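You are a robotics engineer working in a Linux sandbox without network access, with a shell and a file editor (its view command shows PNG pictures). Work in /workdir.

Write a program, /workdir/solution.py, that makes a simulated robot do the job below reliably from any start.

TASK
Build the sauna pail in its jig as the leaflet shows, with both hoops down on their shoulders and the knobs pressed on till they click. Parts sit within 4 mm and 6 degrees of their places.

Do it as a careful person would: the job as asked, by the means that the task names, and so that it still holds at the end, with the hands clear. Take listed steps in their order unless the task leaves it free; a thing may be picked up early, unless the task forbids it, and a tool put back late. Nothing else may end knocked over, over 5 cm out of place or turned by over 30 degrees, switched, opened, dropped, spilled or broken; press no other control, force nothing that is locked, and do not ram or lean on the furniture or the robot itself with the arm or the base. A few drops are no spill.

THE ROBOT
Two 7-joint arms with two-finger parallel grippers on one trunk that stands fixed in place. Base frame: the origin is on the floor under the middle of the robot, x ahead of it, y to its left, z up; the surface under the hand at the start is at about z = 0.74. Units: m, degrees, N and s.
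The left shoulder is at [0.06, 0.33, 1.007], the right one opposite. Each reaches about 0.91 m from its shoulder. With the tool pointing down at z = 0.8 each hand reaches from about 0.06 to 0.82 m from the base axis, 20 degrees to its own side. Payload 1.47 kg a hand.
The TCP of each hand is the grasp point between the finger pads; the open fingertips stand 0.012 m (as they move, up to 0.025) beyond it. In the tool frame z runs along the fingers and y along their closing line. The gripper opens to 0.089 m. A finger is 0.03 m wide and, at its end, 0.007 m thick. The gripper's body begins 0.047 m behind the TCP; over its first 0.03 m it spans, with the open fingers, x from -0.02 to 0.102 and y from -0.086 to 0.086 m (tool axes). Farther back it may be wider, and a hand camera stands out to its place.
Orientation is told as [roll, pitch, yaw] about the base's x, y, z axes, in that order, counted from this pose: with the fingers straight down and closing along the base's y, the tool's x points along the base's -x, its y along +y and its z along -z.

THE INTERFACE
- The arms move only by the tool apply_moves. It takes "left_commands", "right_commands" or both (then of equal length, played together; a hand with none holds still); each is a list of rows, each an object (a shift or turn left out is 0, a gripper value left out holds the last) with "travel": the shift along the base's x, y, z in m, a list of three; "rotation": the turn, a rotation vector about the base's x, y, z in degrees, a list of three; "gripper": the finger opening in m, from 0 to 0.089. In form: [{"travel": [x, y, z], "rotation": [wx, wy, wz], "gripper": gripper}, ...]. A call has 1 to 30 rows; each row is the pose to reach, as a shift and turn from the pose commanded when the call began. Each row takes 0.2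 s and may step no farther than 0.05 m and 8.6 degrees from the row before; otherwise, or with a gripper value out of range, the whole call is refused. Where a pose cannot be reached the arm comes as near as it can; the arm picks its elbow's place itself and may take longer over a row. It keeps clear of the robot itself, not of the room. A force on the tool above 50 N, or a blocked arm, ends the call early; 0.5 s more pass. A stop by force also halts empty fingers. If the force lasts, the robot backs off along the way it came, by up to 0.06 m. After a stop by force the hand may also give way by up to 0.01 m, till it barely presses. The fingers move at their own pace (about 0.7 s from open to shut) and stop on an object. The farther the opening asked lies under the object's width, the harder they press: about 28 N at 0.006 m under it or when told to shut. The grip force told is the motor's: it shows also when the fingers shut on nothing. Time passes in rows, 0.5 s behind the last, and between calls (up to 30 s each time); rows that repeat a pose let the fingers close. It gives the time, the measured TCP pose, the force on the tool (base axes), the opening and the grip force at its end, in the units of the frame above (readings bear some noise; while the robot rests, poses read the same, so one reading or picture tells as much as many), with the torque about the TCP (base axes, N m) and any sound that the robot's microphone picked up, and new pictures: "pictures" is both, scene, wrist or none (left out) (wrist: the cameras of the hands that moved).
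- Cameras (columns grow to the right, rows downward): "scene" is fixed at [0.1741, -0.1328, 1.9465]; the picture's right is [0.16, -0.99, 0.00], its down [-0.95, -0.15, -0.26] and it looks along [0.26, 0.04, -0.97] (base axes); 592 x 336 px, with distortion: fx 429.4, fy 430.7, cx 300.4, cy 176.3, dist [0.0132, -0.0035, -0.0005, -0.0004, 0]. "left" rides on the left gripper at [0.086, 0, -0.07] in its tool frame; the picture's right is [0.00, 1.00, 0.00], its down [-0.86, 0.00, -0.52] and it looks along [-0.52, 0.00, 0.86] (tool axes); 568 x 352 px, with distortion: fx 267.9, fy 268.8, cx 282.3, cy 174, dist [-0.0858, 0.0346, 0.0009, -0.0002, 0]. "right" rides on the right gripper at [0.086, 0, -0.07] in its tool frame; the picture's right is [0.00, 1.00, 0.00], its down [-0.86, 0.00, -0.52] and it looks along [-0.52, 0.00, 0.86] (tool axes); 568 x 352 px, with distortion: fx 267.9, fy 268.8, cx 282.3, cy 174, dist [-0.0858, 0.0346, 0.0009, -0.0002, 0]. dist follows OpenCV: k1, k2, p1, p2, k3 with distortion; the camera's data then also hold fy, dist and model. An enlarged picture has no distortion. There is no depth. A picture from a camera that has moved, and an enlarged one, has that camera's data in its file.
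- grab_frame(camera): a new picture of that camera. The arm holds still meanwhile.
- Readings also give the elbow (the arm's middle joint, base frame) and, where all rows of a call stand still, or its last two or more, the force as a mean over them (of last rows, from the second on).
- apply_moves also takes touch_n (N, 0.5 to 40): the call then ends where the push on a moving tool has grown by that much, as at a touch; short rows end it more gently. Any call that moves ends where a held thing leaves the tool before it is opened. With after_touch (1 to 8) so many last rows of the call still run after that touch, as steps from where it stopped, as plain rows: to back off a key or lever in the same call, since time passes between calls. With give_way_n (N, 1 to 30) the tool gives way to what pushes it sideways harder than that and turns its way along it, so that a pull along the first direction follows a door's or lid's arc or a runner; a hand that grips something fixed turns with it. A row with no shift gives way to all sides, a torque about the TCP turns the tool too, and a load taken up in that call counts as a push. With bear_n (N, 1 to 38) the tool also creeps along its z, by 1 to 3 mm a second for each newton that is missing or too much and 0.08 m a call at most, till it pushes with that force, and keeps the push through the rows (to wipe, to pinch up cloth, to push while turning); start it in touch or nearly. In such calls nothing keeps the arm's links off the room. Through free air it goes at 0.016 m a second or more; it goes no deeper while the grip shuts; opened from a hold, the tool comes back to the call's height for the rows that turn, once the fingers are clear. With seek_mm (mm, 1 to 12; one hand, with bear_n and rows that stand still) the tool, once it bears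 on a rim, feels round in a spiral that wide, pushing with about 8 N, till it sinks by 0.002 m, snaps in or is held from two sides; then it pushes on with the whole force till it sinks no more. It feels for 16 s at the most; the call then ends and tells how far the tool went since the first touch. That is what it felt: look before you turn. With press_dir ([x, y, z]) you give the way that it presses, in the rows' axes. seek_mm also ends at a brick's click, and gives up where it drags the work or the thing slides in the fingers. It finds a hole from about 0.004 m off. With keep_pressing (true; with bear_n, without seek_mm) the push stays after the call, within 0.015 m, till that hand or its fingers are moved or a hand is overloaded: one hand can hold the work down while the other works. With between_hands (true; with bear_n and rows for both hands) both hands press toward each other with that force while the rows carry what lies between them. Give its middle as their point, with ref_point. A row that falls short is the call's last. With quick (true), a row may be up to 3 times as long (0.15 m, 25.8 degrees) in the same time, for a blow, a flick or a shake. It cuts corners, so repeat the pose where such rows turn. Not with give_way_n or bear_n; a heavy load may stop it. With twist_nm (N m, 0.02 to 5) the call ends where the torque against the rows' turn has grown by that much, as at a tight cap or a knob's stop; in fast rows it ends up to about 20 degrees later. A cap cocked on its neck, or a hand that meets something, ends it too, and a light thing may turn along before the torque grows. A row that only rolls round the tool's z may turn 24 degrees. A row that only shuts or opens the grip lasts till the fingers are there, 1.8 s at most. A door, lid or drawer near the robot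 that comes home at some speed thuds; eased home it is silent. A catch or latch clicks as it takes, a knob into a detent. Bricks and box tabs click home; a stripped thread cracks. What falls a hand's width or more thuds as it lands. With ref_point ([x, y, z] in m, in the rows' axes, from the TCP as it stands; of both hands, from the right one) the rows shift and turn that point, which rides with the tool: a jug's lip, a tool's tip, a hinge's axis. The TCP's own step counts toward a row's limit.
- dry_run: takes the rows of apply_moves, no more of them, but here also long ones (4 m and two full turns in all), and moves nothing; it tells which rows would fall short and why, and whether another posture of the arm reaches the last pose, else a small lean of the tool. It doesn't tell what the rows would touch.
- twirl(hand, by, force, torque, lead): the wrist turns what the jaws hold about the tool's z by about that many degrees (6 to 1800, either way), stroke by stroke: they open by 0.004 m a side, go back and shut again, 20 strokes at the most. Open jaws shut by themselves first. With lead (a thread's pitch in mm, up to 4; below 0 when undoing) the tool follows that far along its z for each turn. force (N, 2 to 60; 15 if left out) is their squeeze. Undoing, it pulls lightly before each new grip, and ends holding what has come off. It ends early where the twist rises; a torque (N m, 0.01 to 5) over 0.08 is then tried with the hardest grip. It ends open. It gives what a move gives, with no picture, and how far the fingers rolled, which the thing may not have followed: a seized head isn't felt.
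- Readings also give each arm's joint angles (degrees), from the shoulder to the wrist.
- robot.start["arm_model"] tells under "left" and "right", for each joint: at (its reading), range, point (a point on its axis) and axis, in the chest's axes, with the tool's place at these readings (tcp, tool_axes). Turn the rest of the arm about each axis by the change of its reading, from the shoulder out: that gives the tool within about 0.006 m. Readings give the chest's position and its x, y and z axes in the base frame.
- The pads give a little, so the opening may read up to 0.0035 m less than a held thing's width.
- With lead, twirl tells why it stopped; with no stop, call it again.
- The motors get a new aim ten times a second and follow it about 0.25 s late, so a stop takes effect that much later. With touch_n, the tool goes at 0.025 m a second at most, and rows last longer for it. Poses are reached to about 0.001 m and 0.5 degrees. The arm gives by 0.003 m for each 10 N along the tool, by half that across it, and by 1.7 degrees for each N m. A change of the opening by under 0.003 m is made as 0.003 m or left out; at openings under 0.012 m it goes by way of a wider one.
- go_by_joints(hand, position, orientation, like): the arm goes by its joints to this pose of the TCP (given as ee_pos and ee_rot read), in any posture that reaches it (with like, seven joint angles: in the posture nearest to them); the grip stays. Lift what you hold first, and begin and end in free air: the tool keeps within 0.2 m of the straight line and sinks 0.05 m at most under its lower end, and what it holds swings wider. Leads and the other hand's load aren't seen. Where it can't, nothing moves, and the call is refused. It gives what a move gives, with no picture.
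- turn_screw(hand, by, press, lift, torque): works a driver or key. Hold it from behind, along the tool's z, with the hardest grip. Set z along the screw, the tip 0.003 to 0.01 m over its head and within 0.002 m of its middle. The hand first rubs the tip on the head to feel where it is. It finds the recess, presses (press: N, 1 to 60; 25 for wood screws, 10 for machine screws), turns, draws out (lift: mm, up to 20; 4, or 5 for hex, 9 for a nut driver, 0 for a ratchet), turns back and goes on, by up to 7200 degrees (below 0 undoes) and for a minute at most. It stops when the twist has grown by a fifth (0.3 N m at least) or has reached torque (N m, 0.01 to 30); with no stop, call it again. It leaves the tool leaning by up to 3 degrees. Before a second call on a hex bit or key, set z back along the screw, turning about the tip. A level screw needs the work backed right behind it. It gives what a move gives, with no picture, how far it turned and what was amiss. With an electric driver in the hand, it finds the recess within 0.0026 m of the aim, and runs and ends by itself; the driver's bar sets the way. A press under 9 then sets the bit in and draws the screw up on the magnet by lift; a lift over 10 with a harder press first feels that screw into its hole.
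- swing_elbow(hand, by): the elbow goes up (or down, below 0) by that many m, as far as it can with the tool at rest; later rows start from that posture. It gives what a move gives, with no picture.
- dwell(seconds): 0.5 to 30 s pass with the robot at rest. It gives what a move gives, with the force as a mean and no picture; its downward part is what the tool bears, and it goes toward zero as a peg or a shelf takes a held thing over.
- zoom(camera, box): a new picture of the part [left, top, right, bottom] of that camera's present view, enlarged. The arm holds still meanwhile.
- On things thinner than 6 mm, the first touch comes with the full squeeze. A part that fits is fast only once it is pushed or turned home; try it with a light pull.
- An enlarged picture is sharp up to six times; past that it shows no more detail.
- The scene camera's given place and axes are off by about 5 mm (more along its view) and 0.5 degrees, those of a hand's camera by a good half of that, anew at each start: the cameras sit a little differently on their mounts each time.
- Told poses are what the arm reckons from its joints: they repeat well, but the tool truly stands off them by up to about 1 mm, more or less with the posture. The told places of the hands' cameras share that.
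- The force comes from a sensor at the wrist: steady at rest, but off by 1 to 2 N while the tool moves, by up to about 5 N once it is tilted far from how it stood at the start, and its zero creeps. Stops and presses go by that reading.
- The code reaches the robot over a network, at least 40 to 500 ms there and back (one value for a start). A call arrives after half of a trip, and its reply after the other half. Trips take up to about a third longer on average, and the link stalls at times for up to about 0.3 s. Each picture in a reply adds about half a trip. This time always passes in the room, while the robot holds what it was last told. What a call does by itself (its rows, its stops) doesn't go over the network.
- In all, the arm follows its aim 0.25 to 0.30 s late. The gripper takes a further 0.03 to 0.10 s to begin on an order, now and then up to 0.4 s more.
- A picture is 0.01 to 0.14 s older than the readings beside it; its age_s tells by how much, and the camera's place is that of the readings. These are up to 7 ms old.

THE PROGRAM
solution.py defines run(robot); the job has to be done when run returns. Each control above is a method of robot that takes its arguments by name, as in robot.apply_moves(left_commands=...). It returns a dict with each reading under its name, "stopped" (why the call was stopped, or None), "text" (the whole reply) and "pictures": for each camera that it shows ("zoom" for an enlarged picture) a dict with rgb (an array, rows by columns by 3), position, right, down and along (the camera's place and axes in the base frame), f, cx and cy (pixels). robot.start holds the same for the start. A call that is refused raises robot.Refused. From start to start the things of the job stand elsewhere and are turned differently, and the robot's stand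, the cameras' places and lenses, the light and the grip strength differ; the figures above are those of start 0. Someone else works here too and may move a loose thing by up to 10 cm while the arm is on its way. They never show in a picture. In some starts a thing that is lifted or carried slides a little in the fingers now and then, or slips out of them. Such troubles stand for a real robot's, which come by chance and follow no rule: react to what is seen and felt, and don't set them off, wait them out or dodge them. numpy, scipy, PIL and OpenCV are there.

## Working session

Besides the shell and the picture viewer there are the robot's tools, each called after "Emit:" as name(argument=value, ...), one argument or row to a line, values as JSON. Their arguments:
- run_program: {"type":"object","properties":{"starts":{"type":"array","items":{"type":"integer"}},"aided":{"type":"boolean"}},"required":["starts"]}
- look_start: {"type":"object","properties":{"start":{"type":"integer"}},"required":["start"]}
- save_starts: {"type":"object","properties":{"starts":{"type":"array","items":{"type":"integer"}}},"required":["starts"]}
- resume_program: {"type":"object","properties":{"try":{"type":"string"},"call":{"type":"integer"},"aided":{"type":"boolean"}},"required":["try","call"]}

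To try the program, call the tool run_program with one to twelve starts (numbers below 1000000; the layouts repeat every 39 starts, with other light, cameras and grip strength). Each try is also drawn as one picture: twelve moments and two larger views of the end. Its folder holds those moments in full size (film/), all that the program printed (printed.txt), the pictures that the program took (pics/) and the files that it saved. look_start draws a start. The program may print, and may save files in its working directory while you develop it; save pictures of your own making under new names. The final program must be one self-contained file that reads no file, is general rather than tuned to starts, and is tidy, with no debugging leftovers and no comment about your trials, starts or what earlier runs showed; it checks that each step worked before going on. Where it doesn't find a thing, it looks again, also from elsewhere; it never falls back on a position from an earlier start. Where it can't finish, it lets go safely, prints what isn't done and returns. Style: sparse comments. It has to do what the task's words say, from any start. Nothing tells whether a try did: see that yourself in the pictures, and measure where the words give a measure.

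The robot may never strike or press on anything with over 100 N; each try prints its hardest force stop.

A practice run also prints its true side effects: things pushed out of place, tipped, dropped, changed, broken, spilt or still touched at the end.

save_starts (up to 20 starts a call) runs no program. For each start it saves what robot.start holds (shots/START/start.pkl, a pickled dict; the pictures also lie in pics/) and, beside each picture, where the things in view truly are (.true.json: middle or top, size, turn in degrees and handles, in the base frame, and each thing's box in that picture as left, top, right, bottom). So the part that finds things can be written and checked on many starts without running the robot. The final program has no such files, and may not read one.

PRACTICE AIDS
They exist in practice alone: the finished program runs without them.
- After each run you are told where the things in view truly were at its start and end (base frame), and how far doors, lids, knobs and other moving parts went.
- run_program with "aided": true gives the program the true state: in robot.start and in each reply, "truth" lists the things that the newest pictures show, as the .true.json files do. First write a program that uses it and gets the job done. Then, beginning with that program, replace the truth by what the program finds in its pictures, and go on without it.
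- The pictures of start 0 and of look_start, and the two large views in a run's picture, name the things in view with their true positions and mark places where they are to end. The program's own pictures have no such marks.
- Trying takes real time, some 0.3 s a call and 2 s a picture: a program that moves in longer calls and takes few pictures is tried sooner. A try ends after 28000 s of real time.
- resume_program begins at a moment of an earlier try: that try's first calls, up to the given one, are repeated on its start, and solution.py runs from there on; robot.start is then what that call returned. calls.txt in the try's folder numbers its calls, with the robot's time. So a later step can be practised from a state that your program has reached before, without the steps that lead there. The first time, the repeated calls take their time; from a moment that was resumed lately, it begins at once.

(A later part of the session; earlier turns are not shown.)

View /workdir/runs/022_start61/film.png

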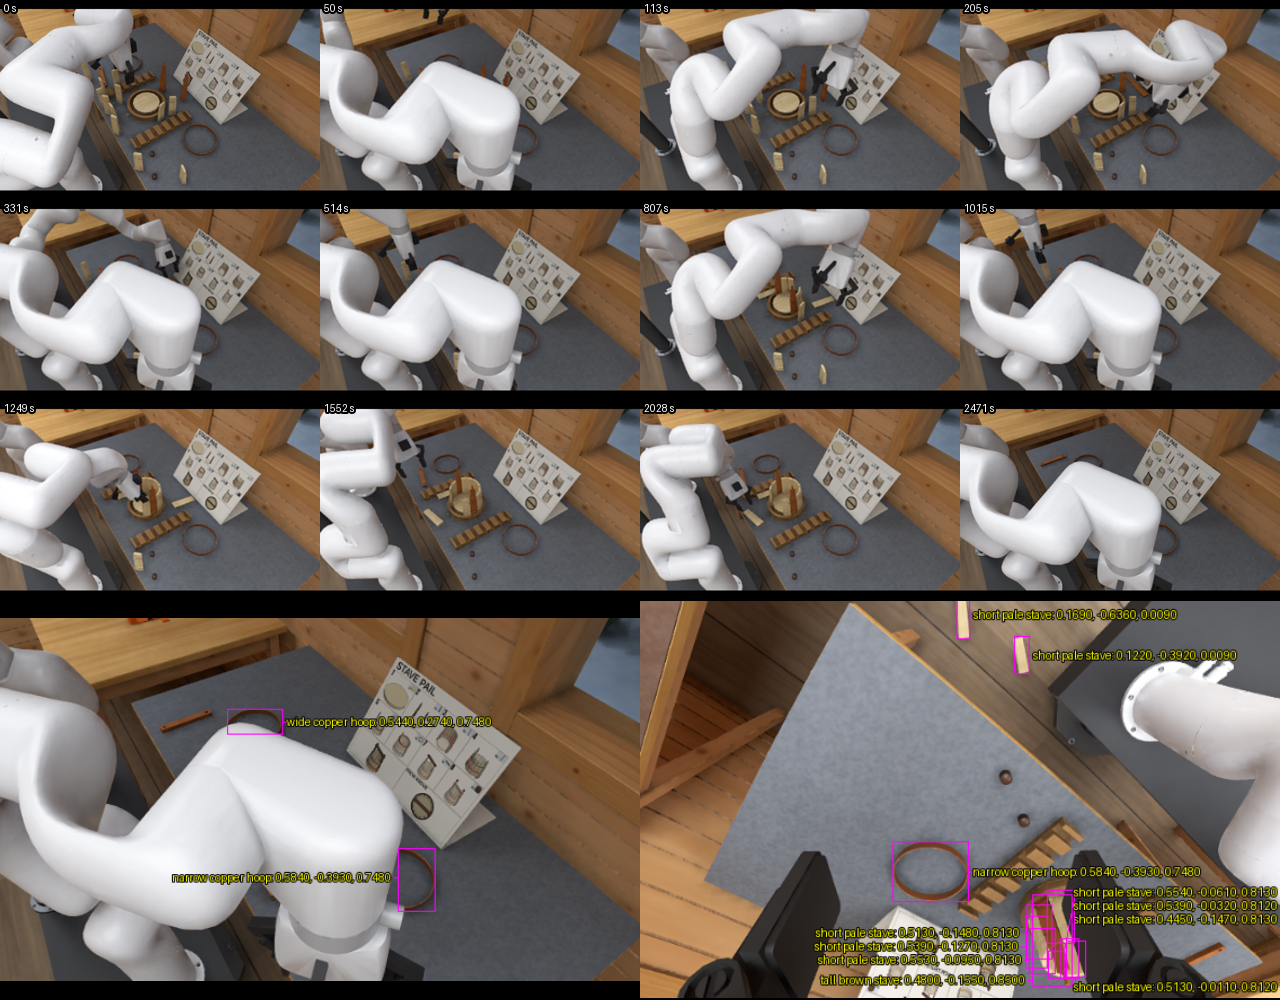

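```bash
cd /workdir && wc -l src/*.py dev.py && cat src/a_base.py src/b_solid.py
```

```text
   154 src/a_base.py
    98 src/b_solid.py
    77 src/c_parts.py
    51 src/c_tints.py
   259 src/d_view.py
   427 src/e_scene.py
   134 src/f_rig.py
   300 src/g_plan.py
   137 src/h_look.py
   208 src/i_hand.py
   288 src/j_job.py
    64 dev.py
  2197 total
"""Builds the stave pail in its jig: staves, two hoops, handle bar and knobs, in the leaflet's order."""
import contextlib
import functools
import itertools

import cv2
import numpy as np
from scipy import ndimage
from scipy.spatial import ConvexHull, cKDTree
from scipy.spatial.transform import Rotation

HANDS = ('left', 'right')
UP = np.array([0.0, 0.0, 1.0])
MM = 1e-3
TABLE = 0.74


class Mishap(Exception):
    """A step went wrong; the table needs a new look."""


# ---------------------------------------------------------------- poses

def unit(v):
    v = np.asarray(v, float)
    return v / np.maximum(np.linalg.norm(v, axis=-1, keepdims=True), 1e-12)


def turn(vector):
    """Rotation matrix of a rotation vector in degrees."""
    return cv2.Rodrigues(np.radians(np.asarray(vector, float)))[0]


def rx(a):
    return turn([a, 0, 0])


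def ry(a):
    return turn([0, a, 0])


def rz(a):
    return turn([0, 0, a])


def rotvec(R):
    return Rotation.from_matrix(R).as_rotvec(degrees=True)


def pose(p=(0, 0, 0), R=None):
    T = np.eye(4)
    T[:3, 3] = p
    if R is not None:
        T[:3, :3] = R
    return T


def inv(T):
    return pose(-T[:3, :3].T @ T[:3, 3], T[:3, :3].T)


def put(T, points):
    return np.asarray(points) @ T[:3, :3].T + T[:3, 3]


def shifted(T, d):
    return pose(T[:3, 3] + d, T[:3, :3])


def gap(A, B):
    """Distance and angle between two poses."""
    return np.linalg.norm(A[:3, 3] - B[:3, 3]), np.linalg.norm(rotvec(A[:3, :3] @ B[:3, :3].T))


def blend(A, B, s):
    w = rotvec(B[:3, :3] @ A[:3, :3].T)
    return pose(A[:3, 3] + s * (B[:3, 3] - A[:3, 3]), turn(s * w) @ A[:3, :3])


def heading(v):
    return np.degrees(np.arctan2(v[1], v[0]))


def wrap(a, period=360.0):
    return (a + period / 2) % period - period / 2


DOWN = np.diag([-1.0, 1.0, -1.0])
MOUNT = pose([0.086, 0, -0.07], ry(-31.2) @ rz(90))


# ---------------------------------------------------------------- arm model

class Arm:
    """Forward and inverse kinematics, for many postures at once."""

    def __init__(self, start, hand):
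        m = start['arm_model'][hand]
        chest = pose(start['chest position'], np.array(start['chest axes']).T)
        self.at = np.array(m['at'])
        self.range = np.array(m['range'])
        self.point = put(chest, m['point'])
        self.axis = unit(np.array(m['axis']) @ chest[:3, :3].T)
        self.tool = chest @ pose(m['tcp'], Rotation.from_matrix(np.array(m['tool_axes']).T).as_matrix())
        self.cross = np.array([np.cross(np.eye(3), a) for a in self.axis])
        self.sign = np.sign(self.axis[0, 2])

    def forward(self, q):
        q = np.radians(np.atleast_2d(q) - self.at)
        n = len(q)
        R, t = np.tile(np.eye(3), (n, 1, 1)), np.zeros((n, 3))
        points, axes = np.empty((n, 7, 3)), np.empty((n, 7, 3))
        for j, K in enumerate(self.cross):
            points[:, j], axes[:, j] = R @ self.point[j] + t, R @ self.axis[j]
            R = R @ (np.eye(3) + np.sin(q[:, j, None, None]) * K + (1 - np.cos(q[:, j, None, None])) * (K @ K))
            t = points[:, j] - R @ self.point[j]
        T = np.tile(np.eye(4), (n, 1, 1))
        T[:, :3, :3], T[:, :3, 3] = R @ self.tool[:3, :3], R @ self.tool[:3, 3] + t
        return T, points, axes

    def inverse(self, goals, q, steps=25, stiff=0.0):
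        """Postures near q for these tool poses, and which were reached. The third joint moves only by `stiff`."""
        goals = np.reshape(goals, (-1, 4, 4))
        q = np.array(np.broadcast_to(q, (len(goals), 7)), float)
        weight = np.array([1, 1, stiff, 1, 1, 1, 1.0])
        for _ in range(steps):
            T, points, axes = self.forward(q)
            w = Rotation.from_matrix(goals[:, :3, :3] @ T[:, :3, :3].transpose(0, 2, 1)).as_rotvec()
            error = np.c_[goals[:, :3, 3] - T[:, :3, 3], 0.3 * w]
            miss = np.linalg.norm(error, axis=1)
            if miss.max() < 1e-4:
                break
            J = np.concatenate([np.cross(axes, T[:, None, :3, 3] - points), 0.3 * axes], 2) * weight[:, None]
            dq = (J @ np.linalg.solve(J.transpose(0, 2, 1) @ J + 1e-4 * np.eye(6), error[..., None]))[..., 0] * weight
            q += np.degrees(dq * np.minimum(1, 0.5 / (np.abs(dq).max(1, keepdims=True) + 1e-9)))
            q[:, [1, 3]] = np.clip(q[:, [1, 3]], self.range[[1, 3], 0], self.range[[1, 3], 1])
        return q, miss < 1e-3

    def slack(self, q):
        return np.minimum(q - self.range[:, 0], self.range[:, 1] - q).min(-1)

    def postures(self, goals, swivel=0.0):
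        """Elbow-up postures with the third joint at `swivel`."""
        goals = np.reshape(goals, (-1, 4, 4))
        wrist = goals[:, :3, 3] - 0.25 * goals[:, :3, 2] - self.point[0]
        q = np.tile([0, 0, 0, 100, 0, 80, 0.0], (len(goals), 1))
        q[:, 2] = swivel
        q[:, 0] = self.sign * np.degrees(np.arctan2(wrist[:, 1], wrist[:, 0])) - q[:, 2]
        T, _, axes = self.forward(q)
        w = Rotation.from_matrix(goals[:, :3, :3] @ T[:, :3, :3].transpose(0, 2, 1)).as_rotvec(degrees=True)
        q[:, 6] = (w * axes[:, 6]).sum(1)
        q, ok = self.inverse(goals, q)
        q[:, [0, 4, 6]] = wrap(q[:, [0, 4, 6]])
        return q, ok & (self.slack(q) > 4)


# ---------------------------------------------------------------- solids

FELT, PALE, BROWN, RED, DARK, PAPER, COPPER, PINE = range(8)


class Solid:
    """Convex pieces, each spanned by a lower and an upper ring of corners (mm, counter-clockwise)."""

    def __init__(self, pieces, colour, spacing=4.0, sheen=None):
        self.colour, self.sheen = colour, sheen or colour
        self.pieces = [np.array(p, float) * MM for p in pieces]
        self.corners = np.concatenate([p.reshape(-1, 3) for p in self.pieces])
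        self.middle = (self.corners.min(0) + self.corners.max(0)) / 2
        self.radius = np.linalg.norm(self.corners - self.middle, axis=1).max()
        self.planes = np.tile([0, 0, 0, -1.0], (len(pieces), max(p.shape[1] for p in self.pieces) + 2, 1))
        edges, skin = [], []
        for planes, (low, high) in zip(self.planes, self.pieces):
            low2, high2 = np.roll(low, -1, 0), np.roll(high, -1, 0)
            side = unit(np.cross(high2 - low, high - low2))
            cap = unit(np.cross(low - low.mean(0), low2 - low.mean(0)).sum(0))
            normals = np.r_[side, [cap, -cap]]
            planes[:len(normals)] = np.c_[normals, -(np.r_[low, high] @ normals.T).max(0)]
            for i in range(len(low)):
                edges += [(low[i], high[i], side[i], side[i - 1]), (low[i], low2[i], side[i], -cap),
                          (high[i], high2[i], side[i], cap)]
            layers = int(np.linalg.norm(high - low, axis=1).max() / (spacing * MM)) + 2
            for s in np.linspace(0, 1, layers):
                ring = low + s * (high - low)
                skin += [spread(a, b, spacing * MM) for a, b in zip(ring, np.roll(ring, -1, 0))]
                if s in (0, 1):
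                    skin += [spread(a, ring.mean(0), spacing * MM) for a in np.concatenate(skin[-len(ring):])]
        skin = np.concatenate(skin)
        self.skin = skin[np.unique(np.round(skin / (0.7 * spacing * MM)), axis=0, return_index=True)[1]]
        self.skin = np.r_[self.corners, self.skin]
        rows = []
        for a, b, n1, n2 in edges:
            rows += [(p, unit(b - a), n1, n2) for p in spread(a, b, 0.6 * spacing * MM)]
        p, t, n1, n2 = np.array(rows).transpose(1, 0, 2)
        free = (self.distance(p + 0.3 * MM * (n1 - n2)) > 0) & (self.distance(p + 0.3 * MM * (n2 - n1)) > 0)
        self.edge, self.tangent, self.n1, self.n2 = p[free], t[free], n1[free], n2[free]
        self.sharp = (self.n1 * self.n2).sum(1) < 0.7

    def core(self):
        """Points spread through the inside."""
        points = np.random.default_rng(0).uniform(self.corners.min(0), self.corners.max(0), (8000, 3))
        return points[self.distance(points) < -0.6 * MM][:180]

    def distance(self, points):
        """Signed distance, somewhat short near corners."""
        return (self.planes[..., :3] @ points.T + self.planes[..., 3:]).max(1).min(0)

    def hides(self, eye, points):
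        """Which points lie behind this solid, as seen from the eye."""
        normals = self.planes[..., :3].transpose(1, 0, 2)
        rate = normals @ (points - eye).T + 1e-15
        cut = -(normals @ eye + self.planes[..., 3].T)[..., None] / rate
        enter, leave = np.where(rate < 0, cut, 0).max(0), np.where(rate > 0, cut, 1).min(0)
        return (enter < np.minimum(leave, 1)).any(0)


def spread(a, b, step):
    n = max(1, int(round(np.linalg.norm(b - a) / step)))
    return a + (np.arange(n)[:, None] + 0.5) / n * (b - a)


def oblong(x0, x1, y0, y1, z):
    return [(x0, y0, z), (x1, y0, z), (x1, y1, z), (x0, y1, z)]


def box(x0, x1, y0, y1, z0, z1):
    return [oblong(x0, x1, y0, y1, z0), oblong(x0, x1, y0, y1, z1)]


def circle(r, z, n=20, x=0.0):
    a = np.arange(n) * 2 * np.pi / n
    return np.c_[x + r * np.cos(a), r * np.sin(a), np.full(n, z)]


def tube(inner, outer, z0, z1, n):
    rings = [(circle(inner, z, n), circle(outer, z, n)) for z in (z0, z1)]
    return [[[a[i - 1], b[i - 1], b[i], a[i]] for a, b in rings] for i in range(n)]


class Thing:
    def __init__(self, kind, T, solid=None):
        self.kind, self.T, self.solid = kind, T, solid or SOLIDS[kind]
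        self.quality = self.cover = 0.0
        self.seated = kind not in ('wide', 'narrow', 'knob')

    @property
    def middle(self):
        return put(self.T, self.solid.middle)

    def skin(self):
        return put(self.T, self.solid.skin)
```

```bash
cd /workdir && cat src/c_parts.py src/d_view.py
```

```text
# ---------------------------------------------------------------- the kit, in mm

APOTHEM = 68.7      # pail's axis to a stave's inner face, at its foot
PITCH = 360 / 14
LEAN = 1.6          # degrees by which the inner face leans inward
GROOVE_FLOOR = 10.0
RACK_FLOOR = 10.0
SHORT_HEIGHT, NECK_TOP, TALL_HEIGHT = 125.0, 175.0, 199.0
PEG_X = 0.7
SHOULDER = {'wide': 31.3, 'narrow': 95.2}
HOOP_RADIUS = {'wide': 84.85, 'narrow': 79.35}
HOOP_HEIGHT, BAR_HEIGHT, KNOB_HEIGHT = 17.0, 14.0, 18.0
RACK_SLOTS = 46.33 * np.arange(-3, 4)


def stave_pieces():
    """The origin is the middle of the inner face's lower edge; x points out of the pail."""
    def ring(z, thickness, chamfer=0.0):
        inner = APOTHEM - z * np.tan(np.radians(LEAN)) + chamfer
        outer, half = APOTHEM + thickness - chamfer, np.pi / 14
        y = inner * np.tan(half) - 0.2 - chamfer
        arc = np.linspace(-1, 1, 5) * (half - (0.2 + chamfer) / outer)
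        return [(inner - APOTHEM, y, z), (inner - APOTHEM, -y, z)] + \
               [(outer * np.cos(a) - APOTHEM, outer * np.sin(a), z) for a in arc]
    return [[ring(0.4, 17.1), ring(30, 16.2)], [ring(30, 13.65), ring(48.5, 13.65)],
            [ring(48.5, 13.65), ring(95, 10.95)], [ring(95, 8.45), ring(113.5, 8.45)],
            [ring(113.5, 8.45), ring(124.6, 6.8, 0.2)]]


def rack_pieces():
    x = np.r_[RACK_SLOTS[0] - 19.8, np.c_[RACK_SLOTS - 9.6, RACK_SLOTS + 9.6].ravel(), RACK_SLOTS[-1] + 19.8]
    return [box(x[0], x[-1], -28, 28, 0, RACK_FLOOR)] + [box(a, b, -28, 28, RACK_FLOOR, 26.6) for a, b in x.reshape(-1, 2)]


SOLIDS = {
    'short': Solid(stave_pieces(), PALE, sheen=PINE),
    'tall': Solid(stave_pieces() + [[oblong(-2.4, 4.8, -13.6, 13.6, 124.6), oblong(-4.2, 5.6, -11, 11, NECK_TOP)],
                                    [circle(4, NECK_TOP, 12, PEG_X), circle(3.9, TALL_HEIGHT - 0.4, 12, PEG_X)]], RED),
    'wide': Solid(tube(83.75, 86.0, 0, HOOP_HEIGHT, 40), RED, 5, COPPER),
    'narrow': Solid(tube(78.25, 80.5, 0, HOOP_HEIGHT, 40), RED, 5, COPPER),
    'bar': Solid([box(-83, 83, -11, 11, 0, BAR_HEIGHT)], RED),
    'knob': Solid([[circle(11, 0), circle(11, 15)], [circle(11, 15), circle(5, KNOB_HEIGHT)]], DARK, 2.5),
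    'base': Solid([[circle(70, 20, 14), circle(70, 31.6, 14)]], PALE),
    'rim': Solid(tube(86.6, 100.8, 0, 27.7, 28), BROWN, 5),
    'floor': Solid([[circle(87, 0, 28), circle(87, GROOVE_FLOOR, 28)], box(-120, 120, -11, 11, 0, 5)], BROWN, 8),
    'rack': Solid(rack_pieces(), BROWN, 5),
    'leaflet': Solid([[oblong(0, 4, -214, 214, 0), oblong(150, 154, -214, 214, 265)]], PAPER, 9),
}
SOLIDS['neck'] = Solid([piece / MM for piece in SOLIDS['tall'].pieces[5:]], RED, 2)
JIG = ('base', 'rim', 'floor')
NAMES = {'short': 'short stave', 'tall': 'tall stave', 'wide': 'wide hoop', 'narrow': 'narrow hoop',
         'bar': 'handle bar', 'knob': 'knob'}


def fingertip(opening):
    """How far the fingertips stand beyond the TCP; they swing on links of 55 mm."""
    return np.sqrt(0.055 ** 2 - (opening / 2 - 0.009) ** 2) - 0.030


@functools.cache
def gripper_solid(width):
    half, tip = width / 2, fingertip(width * MM) / MM
    swing = np.arcsin((half - 9) / 55) + np.radians(30)
    y, z = 35 + 59 * np.sin(swing), -100 + 59 * np.cos(swing)
    knuckle = [(half, tip - 48), (10, -100), (45, -100), (y + 3, z - 3), (y, z + 3), (half + 18, tip - 46)]
    finger = [box(-15.5, 15.5, half, half + 7, tip - 48, tip), box(-10, 10, half, half + 13, tip - 50, tip - 10),
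              [[(x, y, z) for y, z in knuckle] for x in (-17, 17)]]
    body = [[oblong(-38, 38, -50, 50, -150), oblong(-23, 26, -53, 53, -46)], box(-58, -30, -15, 15, -122, -85),
            box(68, 110, -14, 14, -104, -66), [oblong(25, 45, -6, 6, -135), oblong(75, 95, -6, 6, -90)],
            [circle(48, -290, 8), circle(48, -150, 8)]]
    return Solid(finger + [np.array(piece) * [-1, -1, 1] for piece in finger] + body, DARK, 25)


def gripper(opening):
    return gripper_solid(2 * round(opening / (2 * MM)))


# ---------------------------------------------------------------- pictures

class Camera:
    """What is learnt about a camera: how it truly sits against its told place, and where that is on the tool."""

    def __init__(self, name):
        self.name, self.offset, self.mounts, self.swatches = name, np.eye(4), [], []
        self.f = self.c = self.dist = self.size = None

    @property
    def mount(self):
        mean = np.mean(self.mounts[:40], 0)
        return pose(mean[:3, 3], Rotation.from_matrix(mean[:3, :3]).as_matrix())

    @property
    def felt(self):
        """The tint of the table's felt, the bluest thing on it."""
        swatches = np.concatenate(self.swatches)
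        blue = swatches[:, 1] - swatches[:, 0]
        return np.median(swatches[blue > np.percentile(blue, 62)], 0)

    def raw_pixels(self, tool, points):
        p = put(inv(tool @ self.mount @ self.offset), points)
        xy = np.clip(p[:, :2] / np.maximum(p[:, 2:], 0.02), -1.3, 1.3)
        r2 = (xy * xy).sum(1, keepdims=True)
        return xy * (1 + self.dist[0] * r2 + self.dist[1] * r2 * r2) * self.f + self.c


class View:
    """A picture without distortion, with its camera's pose."""

    def __init__(self, picture, camera, tool, opening):
        self.camera = camera
        self.f = np.array([picture['f'], picture.get('fy', picture['f'])])
        self.c = np.array([picture['cx'], picture['cy']])
        self.rgb = np.ascontiguousarray(picture['rgb'])
        self.size = np.array(self.rgb.shape[1::-1])
        if 'dist' in picture:
            camera.f, camera.c, camera.dist, camera.size = self.f, self.c, np.array(picture['dist'], float), self.size
            K = np.array([[self.f[0], 0, self.c[0]], [0, self.f[1], self.c[1]], [0, 0, 1]])
            self.rgb = cv2.undistort(self.rgb, K, camera.dist)
        axes = np.array([picture['right'], picture['down'], picture['along']], float).T
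        self.told = pose(picture['position'], Rotation.from_matrix(axes).as_matrix())
        camera.mounts.append(inv(tool) @ self.told)
        self.tone = np.sqrt(cv2.GaussianBlur(self.rgb.astype(np.float32), (0, 0), 0.7) + 12)
        self.blind = np.zeros(self.rgb.shape[:2], np.uint8)
        for piece in gripper(opening).pieces[:6]:
            uv = self.project(put(self.tool, piece.reshape(-1, 3)), self.told)
            cv2.fillConvexPoly(self.blind, cv2.convexHull(np.clip(uv, -9999, 9999).astype(np.int32)), 1)
        self.blind = cv2.dilate(self.blind, np.ones((3, 3)), iterations=int(self.f[0] / 130)) > 0
        if 'dist' in picture and len(camera.swatches) < 10:
            v, u, _, seen = self.pixels(grid((0.3, 0.75), (-0.55, 0.55), TABLE, 0.01).reshape(-1, 3))
            camera.swatches.append(tints(self.rgb[v[seen], u[seen]]))
        self.patches, self.staged = {}, []
        self.label = self.depth = self.gains = None

    def odds(self):
        return colour_odds(cv2.GaussianBlur(self.rgb.astype(np.float32), (0, 0), 0.6), self.camera.felt)

    def felt(self):
        return (self.odds[FELT] > 128) & (self.rgb.max(-1) < 245)

    @property
    def T(self):
        return self.told @ self.camera.offset

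    @property
    def tool(self):
        return self.told @ inv(self.camera.mount)

    def local(self, points):
        return put(inv(self.T), points)

    def project(self, points, T=None):
        p = put(inv(self.T if T is None else T), points)
        return p[..., :2] / np.maximum(p[..., 2:], 1e-3) * self.f + self.c

    def inside(self, uv, border=2):
        return ((uv >= border) & (uv <= self.size - 1 - border)).all(-1)

    def pixels(self, points):
        """Row, column and depth of the points, and which of them are in sight."""
        p = self.local(points)
        uv = p[:, :2] / np.maximum(p[:, 2:], 1e-3) * self.f + self.c
        u, v = np.clip(np.rint(uv), 0, self.size - 1).astype(int).T
        return v, u, p[:, 2], self.inside(uv) & ~self.blind[v, u]

    def rays(self, low, high):
        """The rays, at depth one, through a window of pixels."""
        x, y = (((np.arange(low[i], high[i]) - self.c[i]) / self.f[i]).astype(np.float32) for i in (0, 1))
        return x[None, :], y[:, None]

    def patch(self, thing):
        """The window that a thing covers, and its depth there."""
        key = thing.kind, thing.T.tobytes(), self.camera.offset.tobytes()
        if key not in self.patches:
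            T = inv(self.T) @ thing.T
            windows = []
            for piece, planes in zip(thing.solid.pieces, thing.solid.planes):
                p = put(T, piece.reshape(-1, 3))
                uv = p[:, :2] / np.maximum(p[:, 2:], 0.01) * self.f + self.c
                low, high = np.maximum(uv.min(0), 0).astype(int), np.minimum(uv.max(0) + 2, self.size).astype(int)
                if (high > low).all():
                    windows.append((low, high, (planes @ inv(T)).astype(np.float32)))
            first = np.min([w[0] for w in windows] or [(0, 0)], 0)
            last = np.max([w[1] for w in windows] or [(0, 0)], 0)
            depth = np.full((last - first)[::-1], np.inf, np.float32)
            for low, high, planes in windows:
                x, y = self.rays(low, high)
                a, b, c, d = planes.T[:, :, None, None]
                rate = a * x + b * y + c
                cut = -d / np.where(rate == 0, np.float32(1e-12), rate)
                enter, leave = np.where(rate < 0, cut, 0).max(0), np.where(rate >= 0, cut, np.inf).min(0)
                part = depth[window(low - first, high - first)]
                np.minimum(part, np.where(enter < leave, enter, np.inf), out=part)
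            if len(self.patches) > 80:
                self.patches.clear()
            self.patches[key] = window(first, last), depth
        return self.patches[key]

    def stage(self, things):
        """Works out which of these things each pixel should show, and at what depth."""
        self.staged = list(things)
        self.label = np.full(self.blind.shape, -1, np.int8)
        self.depth = np.full(self.blind.shape, np.inf, np.float32)
        for index, thing in enumerate(self.staged):
            where, depth = self.patch(thing)
            self.label[where][depth < self.depth[where]] = index
            np.minimum(self.depth[where], depth, out=self.depth[where])
        return self

    def area(self, thing):
        """The pixels that lie well within a staged thing."""
        return (cv2.erode(np.uint8(self.label == self.staged.index(thing)), None) > 0) & ~self.blind

    def gain(self, thing):
        """The evidence for a thing that isn't staged, summed over the area that it would show; and that area."""
        where, depth = self.patch(thing)
        seen = (depth < self.depth[where]) & ~self.blind[where]
        alike = np.array([other.solid.colour == thing.solid.colour for other in self.staged] + [False])
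        gains, behind = self.gains[thing.solid.colour][where][seen], alike[self.label[where][seen]]
        area = (depth[seen] / self.f[0]) ** 2
        return np.where(behind, np.minimum(gains, 0), gains) @ area, area[~behind].sum()

    def shows(self, thing, points, slack=3 * MM):
        """Which of a thing's points no other staged thing hides."""
        v, u, depth, seen = self.pixels(points)
        own = self.staged.index(thing) if thing in self.staged else -2
        return seen & ((self.label[v, u] == own) | (self.depth[v, u] > depth - slack))


def grid(xs, ys, z, step):
    x, y = np.meshgrid(np.arange(*xs, step), np.arange(*ys, step), indexing='ij')
    return np.stack([x, y, np.full_like(x, z)], -1)


def window(low, high):
    return slice(low[1], high[1]), slice(low[0], high[0])


def sample(image, uv):
    uv = uv.astype(np.float32)
    return cv2.remap(image, uv[..., 0], uv[..., 1], cv2.INTER_LINEAR, borderMode=cv2.BORDER_REPLICATE)


def thinned(index, most):
    return index[np.linspace(0, len(index) - 1, min(len(index), most)).astype(int)]


def visible_edges(thing, view, most=120):
    """Indices of the edge points in sight, and which of them lie on the outline."""
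    solid = thing.solid
    eye = put(inv(thing.T), view.T[:3, 3])
    sight = unit(eye - solid.edge)
    a, b = (solid.n1 * sight).sum(1), (solid.n2 * sight).sum(1)
    outline = a * b <= 0
    index = np.flatnonzero(outline | (solid.sharp & (a > 0.15) & (b > 0.15)))
    index = thinned(index[view.shows(thing, put(thing.T, solid.edge[index]))], 2 * most)
    lifted = solid.edge[index] + 0.4 * MM * unit(solid.n1[index] + solid.n2[index])
    index = thinned(index[~solid.hides(eye, lifted)], most)
    return index, outline[index]


def match_edges(thing, view, index, outline, reach):
    """For each edge point the likeliest edge in the picture within reach (m): its pixel, normal and merit."""
    solid, R = thing.solid, thing.T[:3, :3]
    points = put(thing.T, solid.edge[index])
    uv = view.project(points)
    along = unit(view.project(points + MM * solid.tangent[index] @ R.T) - uv)
    normal = along[:, ::-1] * [1, -1]
    out = view.project(points + MM * (solid.n1[index] + solid.n2[index]) @ R.T) - uv
    normal *= np.where((normal * out).sum(1) < 0, -1, 1)[:, None]
    span = float(np.clip(reach * view.f[0] / np.median(view.local(points)[:, 2]), 1.6, 30))
    steps = np.arange(-np.ceil(span) - 3, np.ceil(span) + 3.1, 0.5)
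    line = uv[:, None] + steps[:, None] * normal[:, None]
    tone = sum(sample(view.tone, line + s * along[:, None]) for s in (-1.2, 0, 1.2)) / 3
    slope = np.linalg.norm(tone[:, 2:] - tone[:, :-2], axis=2)
    before, here, after = slope[:, :-2], slope[:, 1:-1], slope[:, 2:]
    steps, line = steps[2:-2], line[:, 2:-2]
    merit = here ** 2 / (here ** 2 + 0.45 ** 2) * ((here >= before) & (here > after)) * view.inside(line)
    within, beyond = (sample(view.odds[solid.sheen], line + s * normal[:, None]) / 255 for s in (-1.8, 2.5))
    merit *= (0.15 + 0.85 * within) * np.where(outline[:, None], 1 - 0.45 * beyond, 0.3 + 0.4 * beyond)
    best = (merit * np.exp(-0.5 * (steps / (0.7 * span)) ** 2) * (np.abs(steps) <= span + 0.5)).argmax(1)
    pick = np.arange(len(index)), best
    bend = np.minimum(before[pick] - 2 * here[pick] + after[pick], -1e-6)
    offset = steps[best] + np.clip(0.25 * (before[pick] - after[pick]) / bend, -0.25, 0.25)
    return uv + offset[:, None] * normal, normal, merit[pick] * (best > 0)


def nudge(x):
    return pose(x[:3], turn(np.degrees(x[3:])))


def refine(things, views, leeway, reaches=(4, 2, 1), frame=None, cameras=(), most=120):
    """Moves the things as one until their edges meet the pictures', and tells how well they do.

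    The leeway is how far they may well be off along (mm) and about (degrees) the frame's axes.
    The cameras named have their offsets fitted too.
    """
    frame = pose(things[0].middle) if frame is None else frame
    starts, offsets = [inv(frame) @ thing.T for thing in things], [camera.offset for camera in cameras]
    leeway = np.r_[leeway, np.tile([4, 4, 4, 0.5, 0.5, 0.5], len(cameras))]
    stiffness = (np.maximum(leeway, 1e-3) * np.tile([MM] * 3 + [np.pi / 180] * 3, 1 + len(cameras))) ** -2.0
    x, quality = np.zeros(len(leeway)), 0.0
    for reach in reaches:
        matches = []
        for view, thing in itertools.product(views, things):
            index, outline = visible_edges(thing, view, most)
            if len(index) >= 6:
                matches.append((view, thing, index, *match_edges(thing, view, index, outline, reach * MM)))
        for _ in range(3 * bool(matches)):
            H, g, fits = np.diag(stiffness), -stiffness * x, []
            for view, thing, index, uv, normal, merit in matches:
                points = put(thing.T, thing.solid.edge[index])
                p = view.local(points)
                scale = view.f[0] / p[:, 2]
                miss = ((p[:, :2] / p[:, 2:] * view.f + view.c - uv) * normal).sum(1) / scale
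                slope = np.c_[normal, -(normal * p[:, :2]).sum(1) / p[:, 2]]
                lever = (points - frame[:3, 3]) @ frame[:3, :3] - x[:3]
                push = slope @ view.T[:3, :3].T @ frame[:3, :3]
                J = np.zeros((len(p), len(x)))
                J[:, :6] = np.c_[push, np.cross(lever, push)]
                if view.camera in cameras:
                    k = 6 + 6 * cameras.index(view.camera)
                    J[:, k:k + 6] = -np.c_[slope, np.cross(p, slope)]
                noise = np.hypot(0.4 / scale, 0.25 * MM)
                weight = merit / (1 + (miss / np.maximum(noise, 0.35 * reach * MM)) ** 2) / noise ** 2 * 0.3
                H, g = H + (J.T * weight) @ J, g - J.T @ (weight * miss)
                fits.append(merit * np.exp(-0.5 * (miss / (1.5 * noise)) ** 2))
            x, quality = x + np.linalg.solve(H, g), np.concatenate(fits).mean()
            for thing, start in zip(things, starts):
                thing.T = frame @ nudge(x[:6]) @ start
            for k, (camera, offset) in enumerate(zip(cameras, offsets)):
                camera.offset = offset @ nudge(x[6 + 6 * k:12 + 6 * k])
    return quality
```

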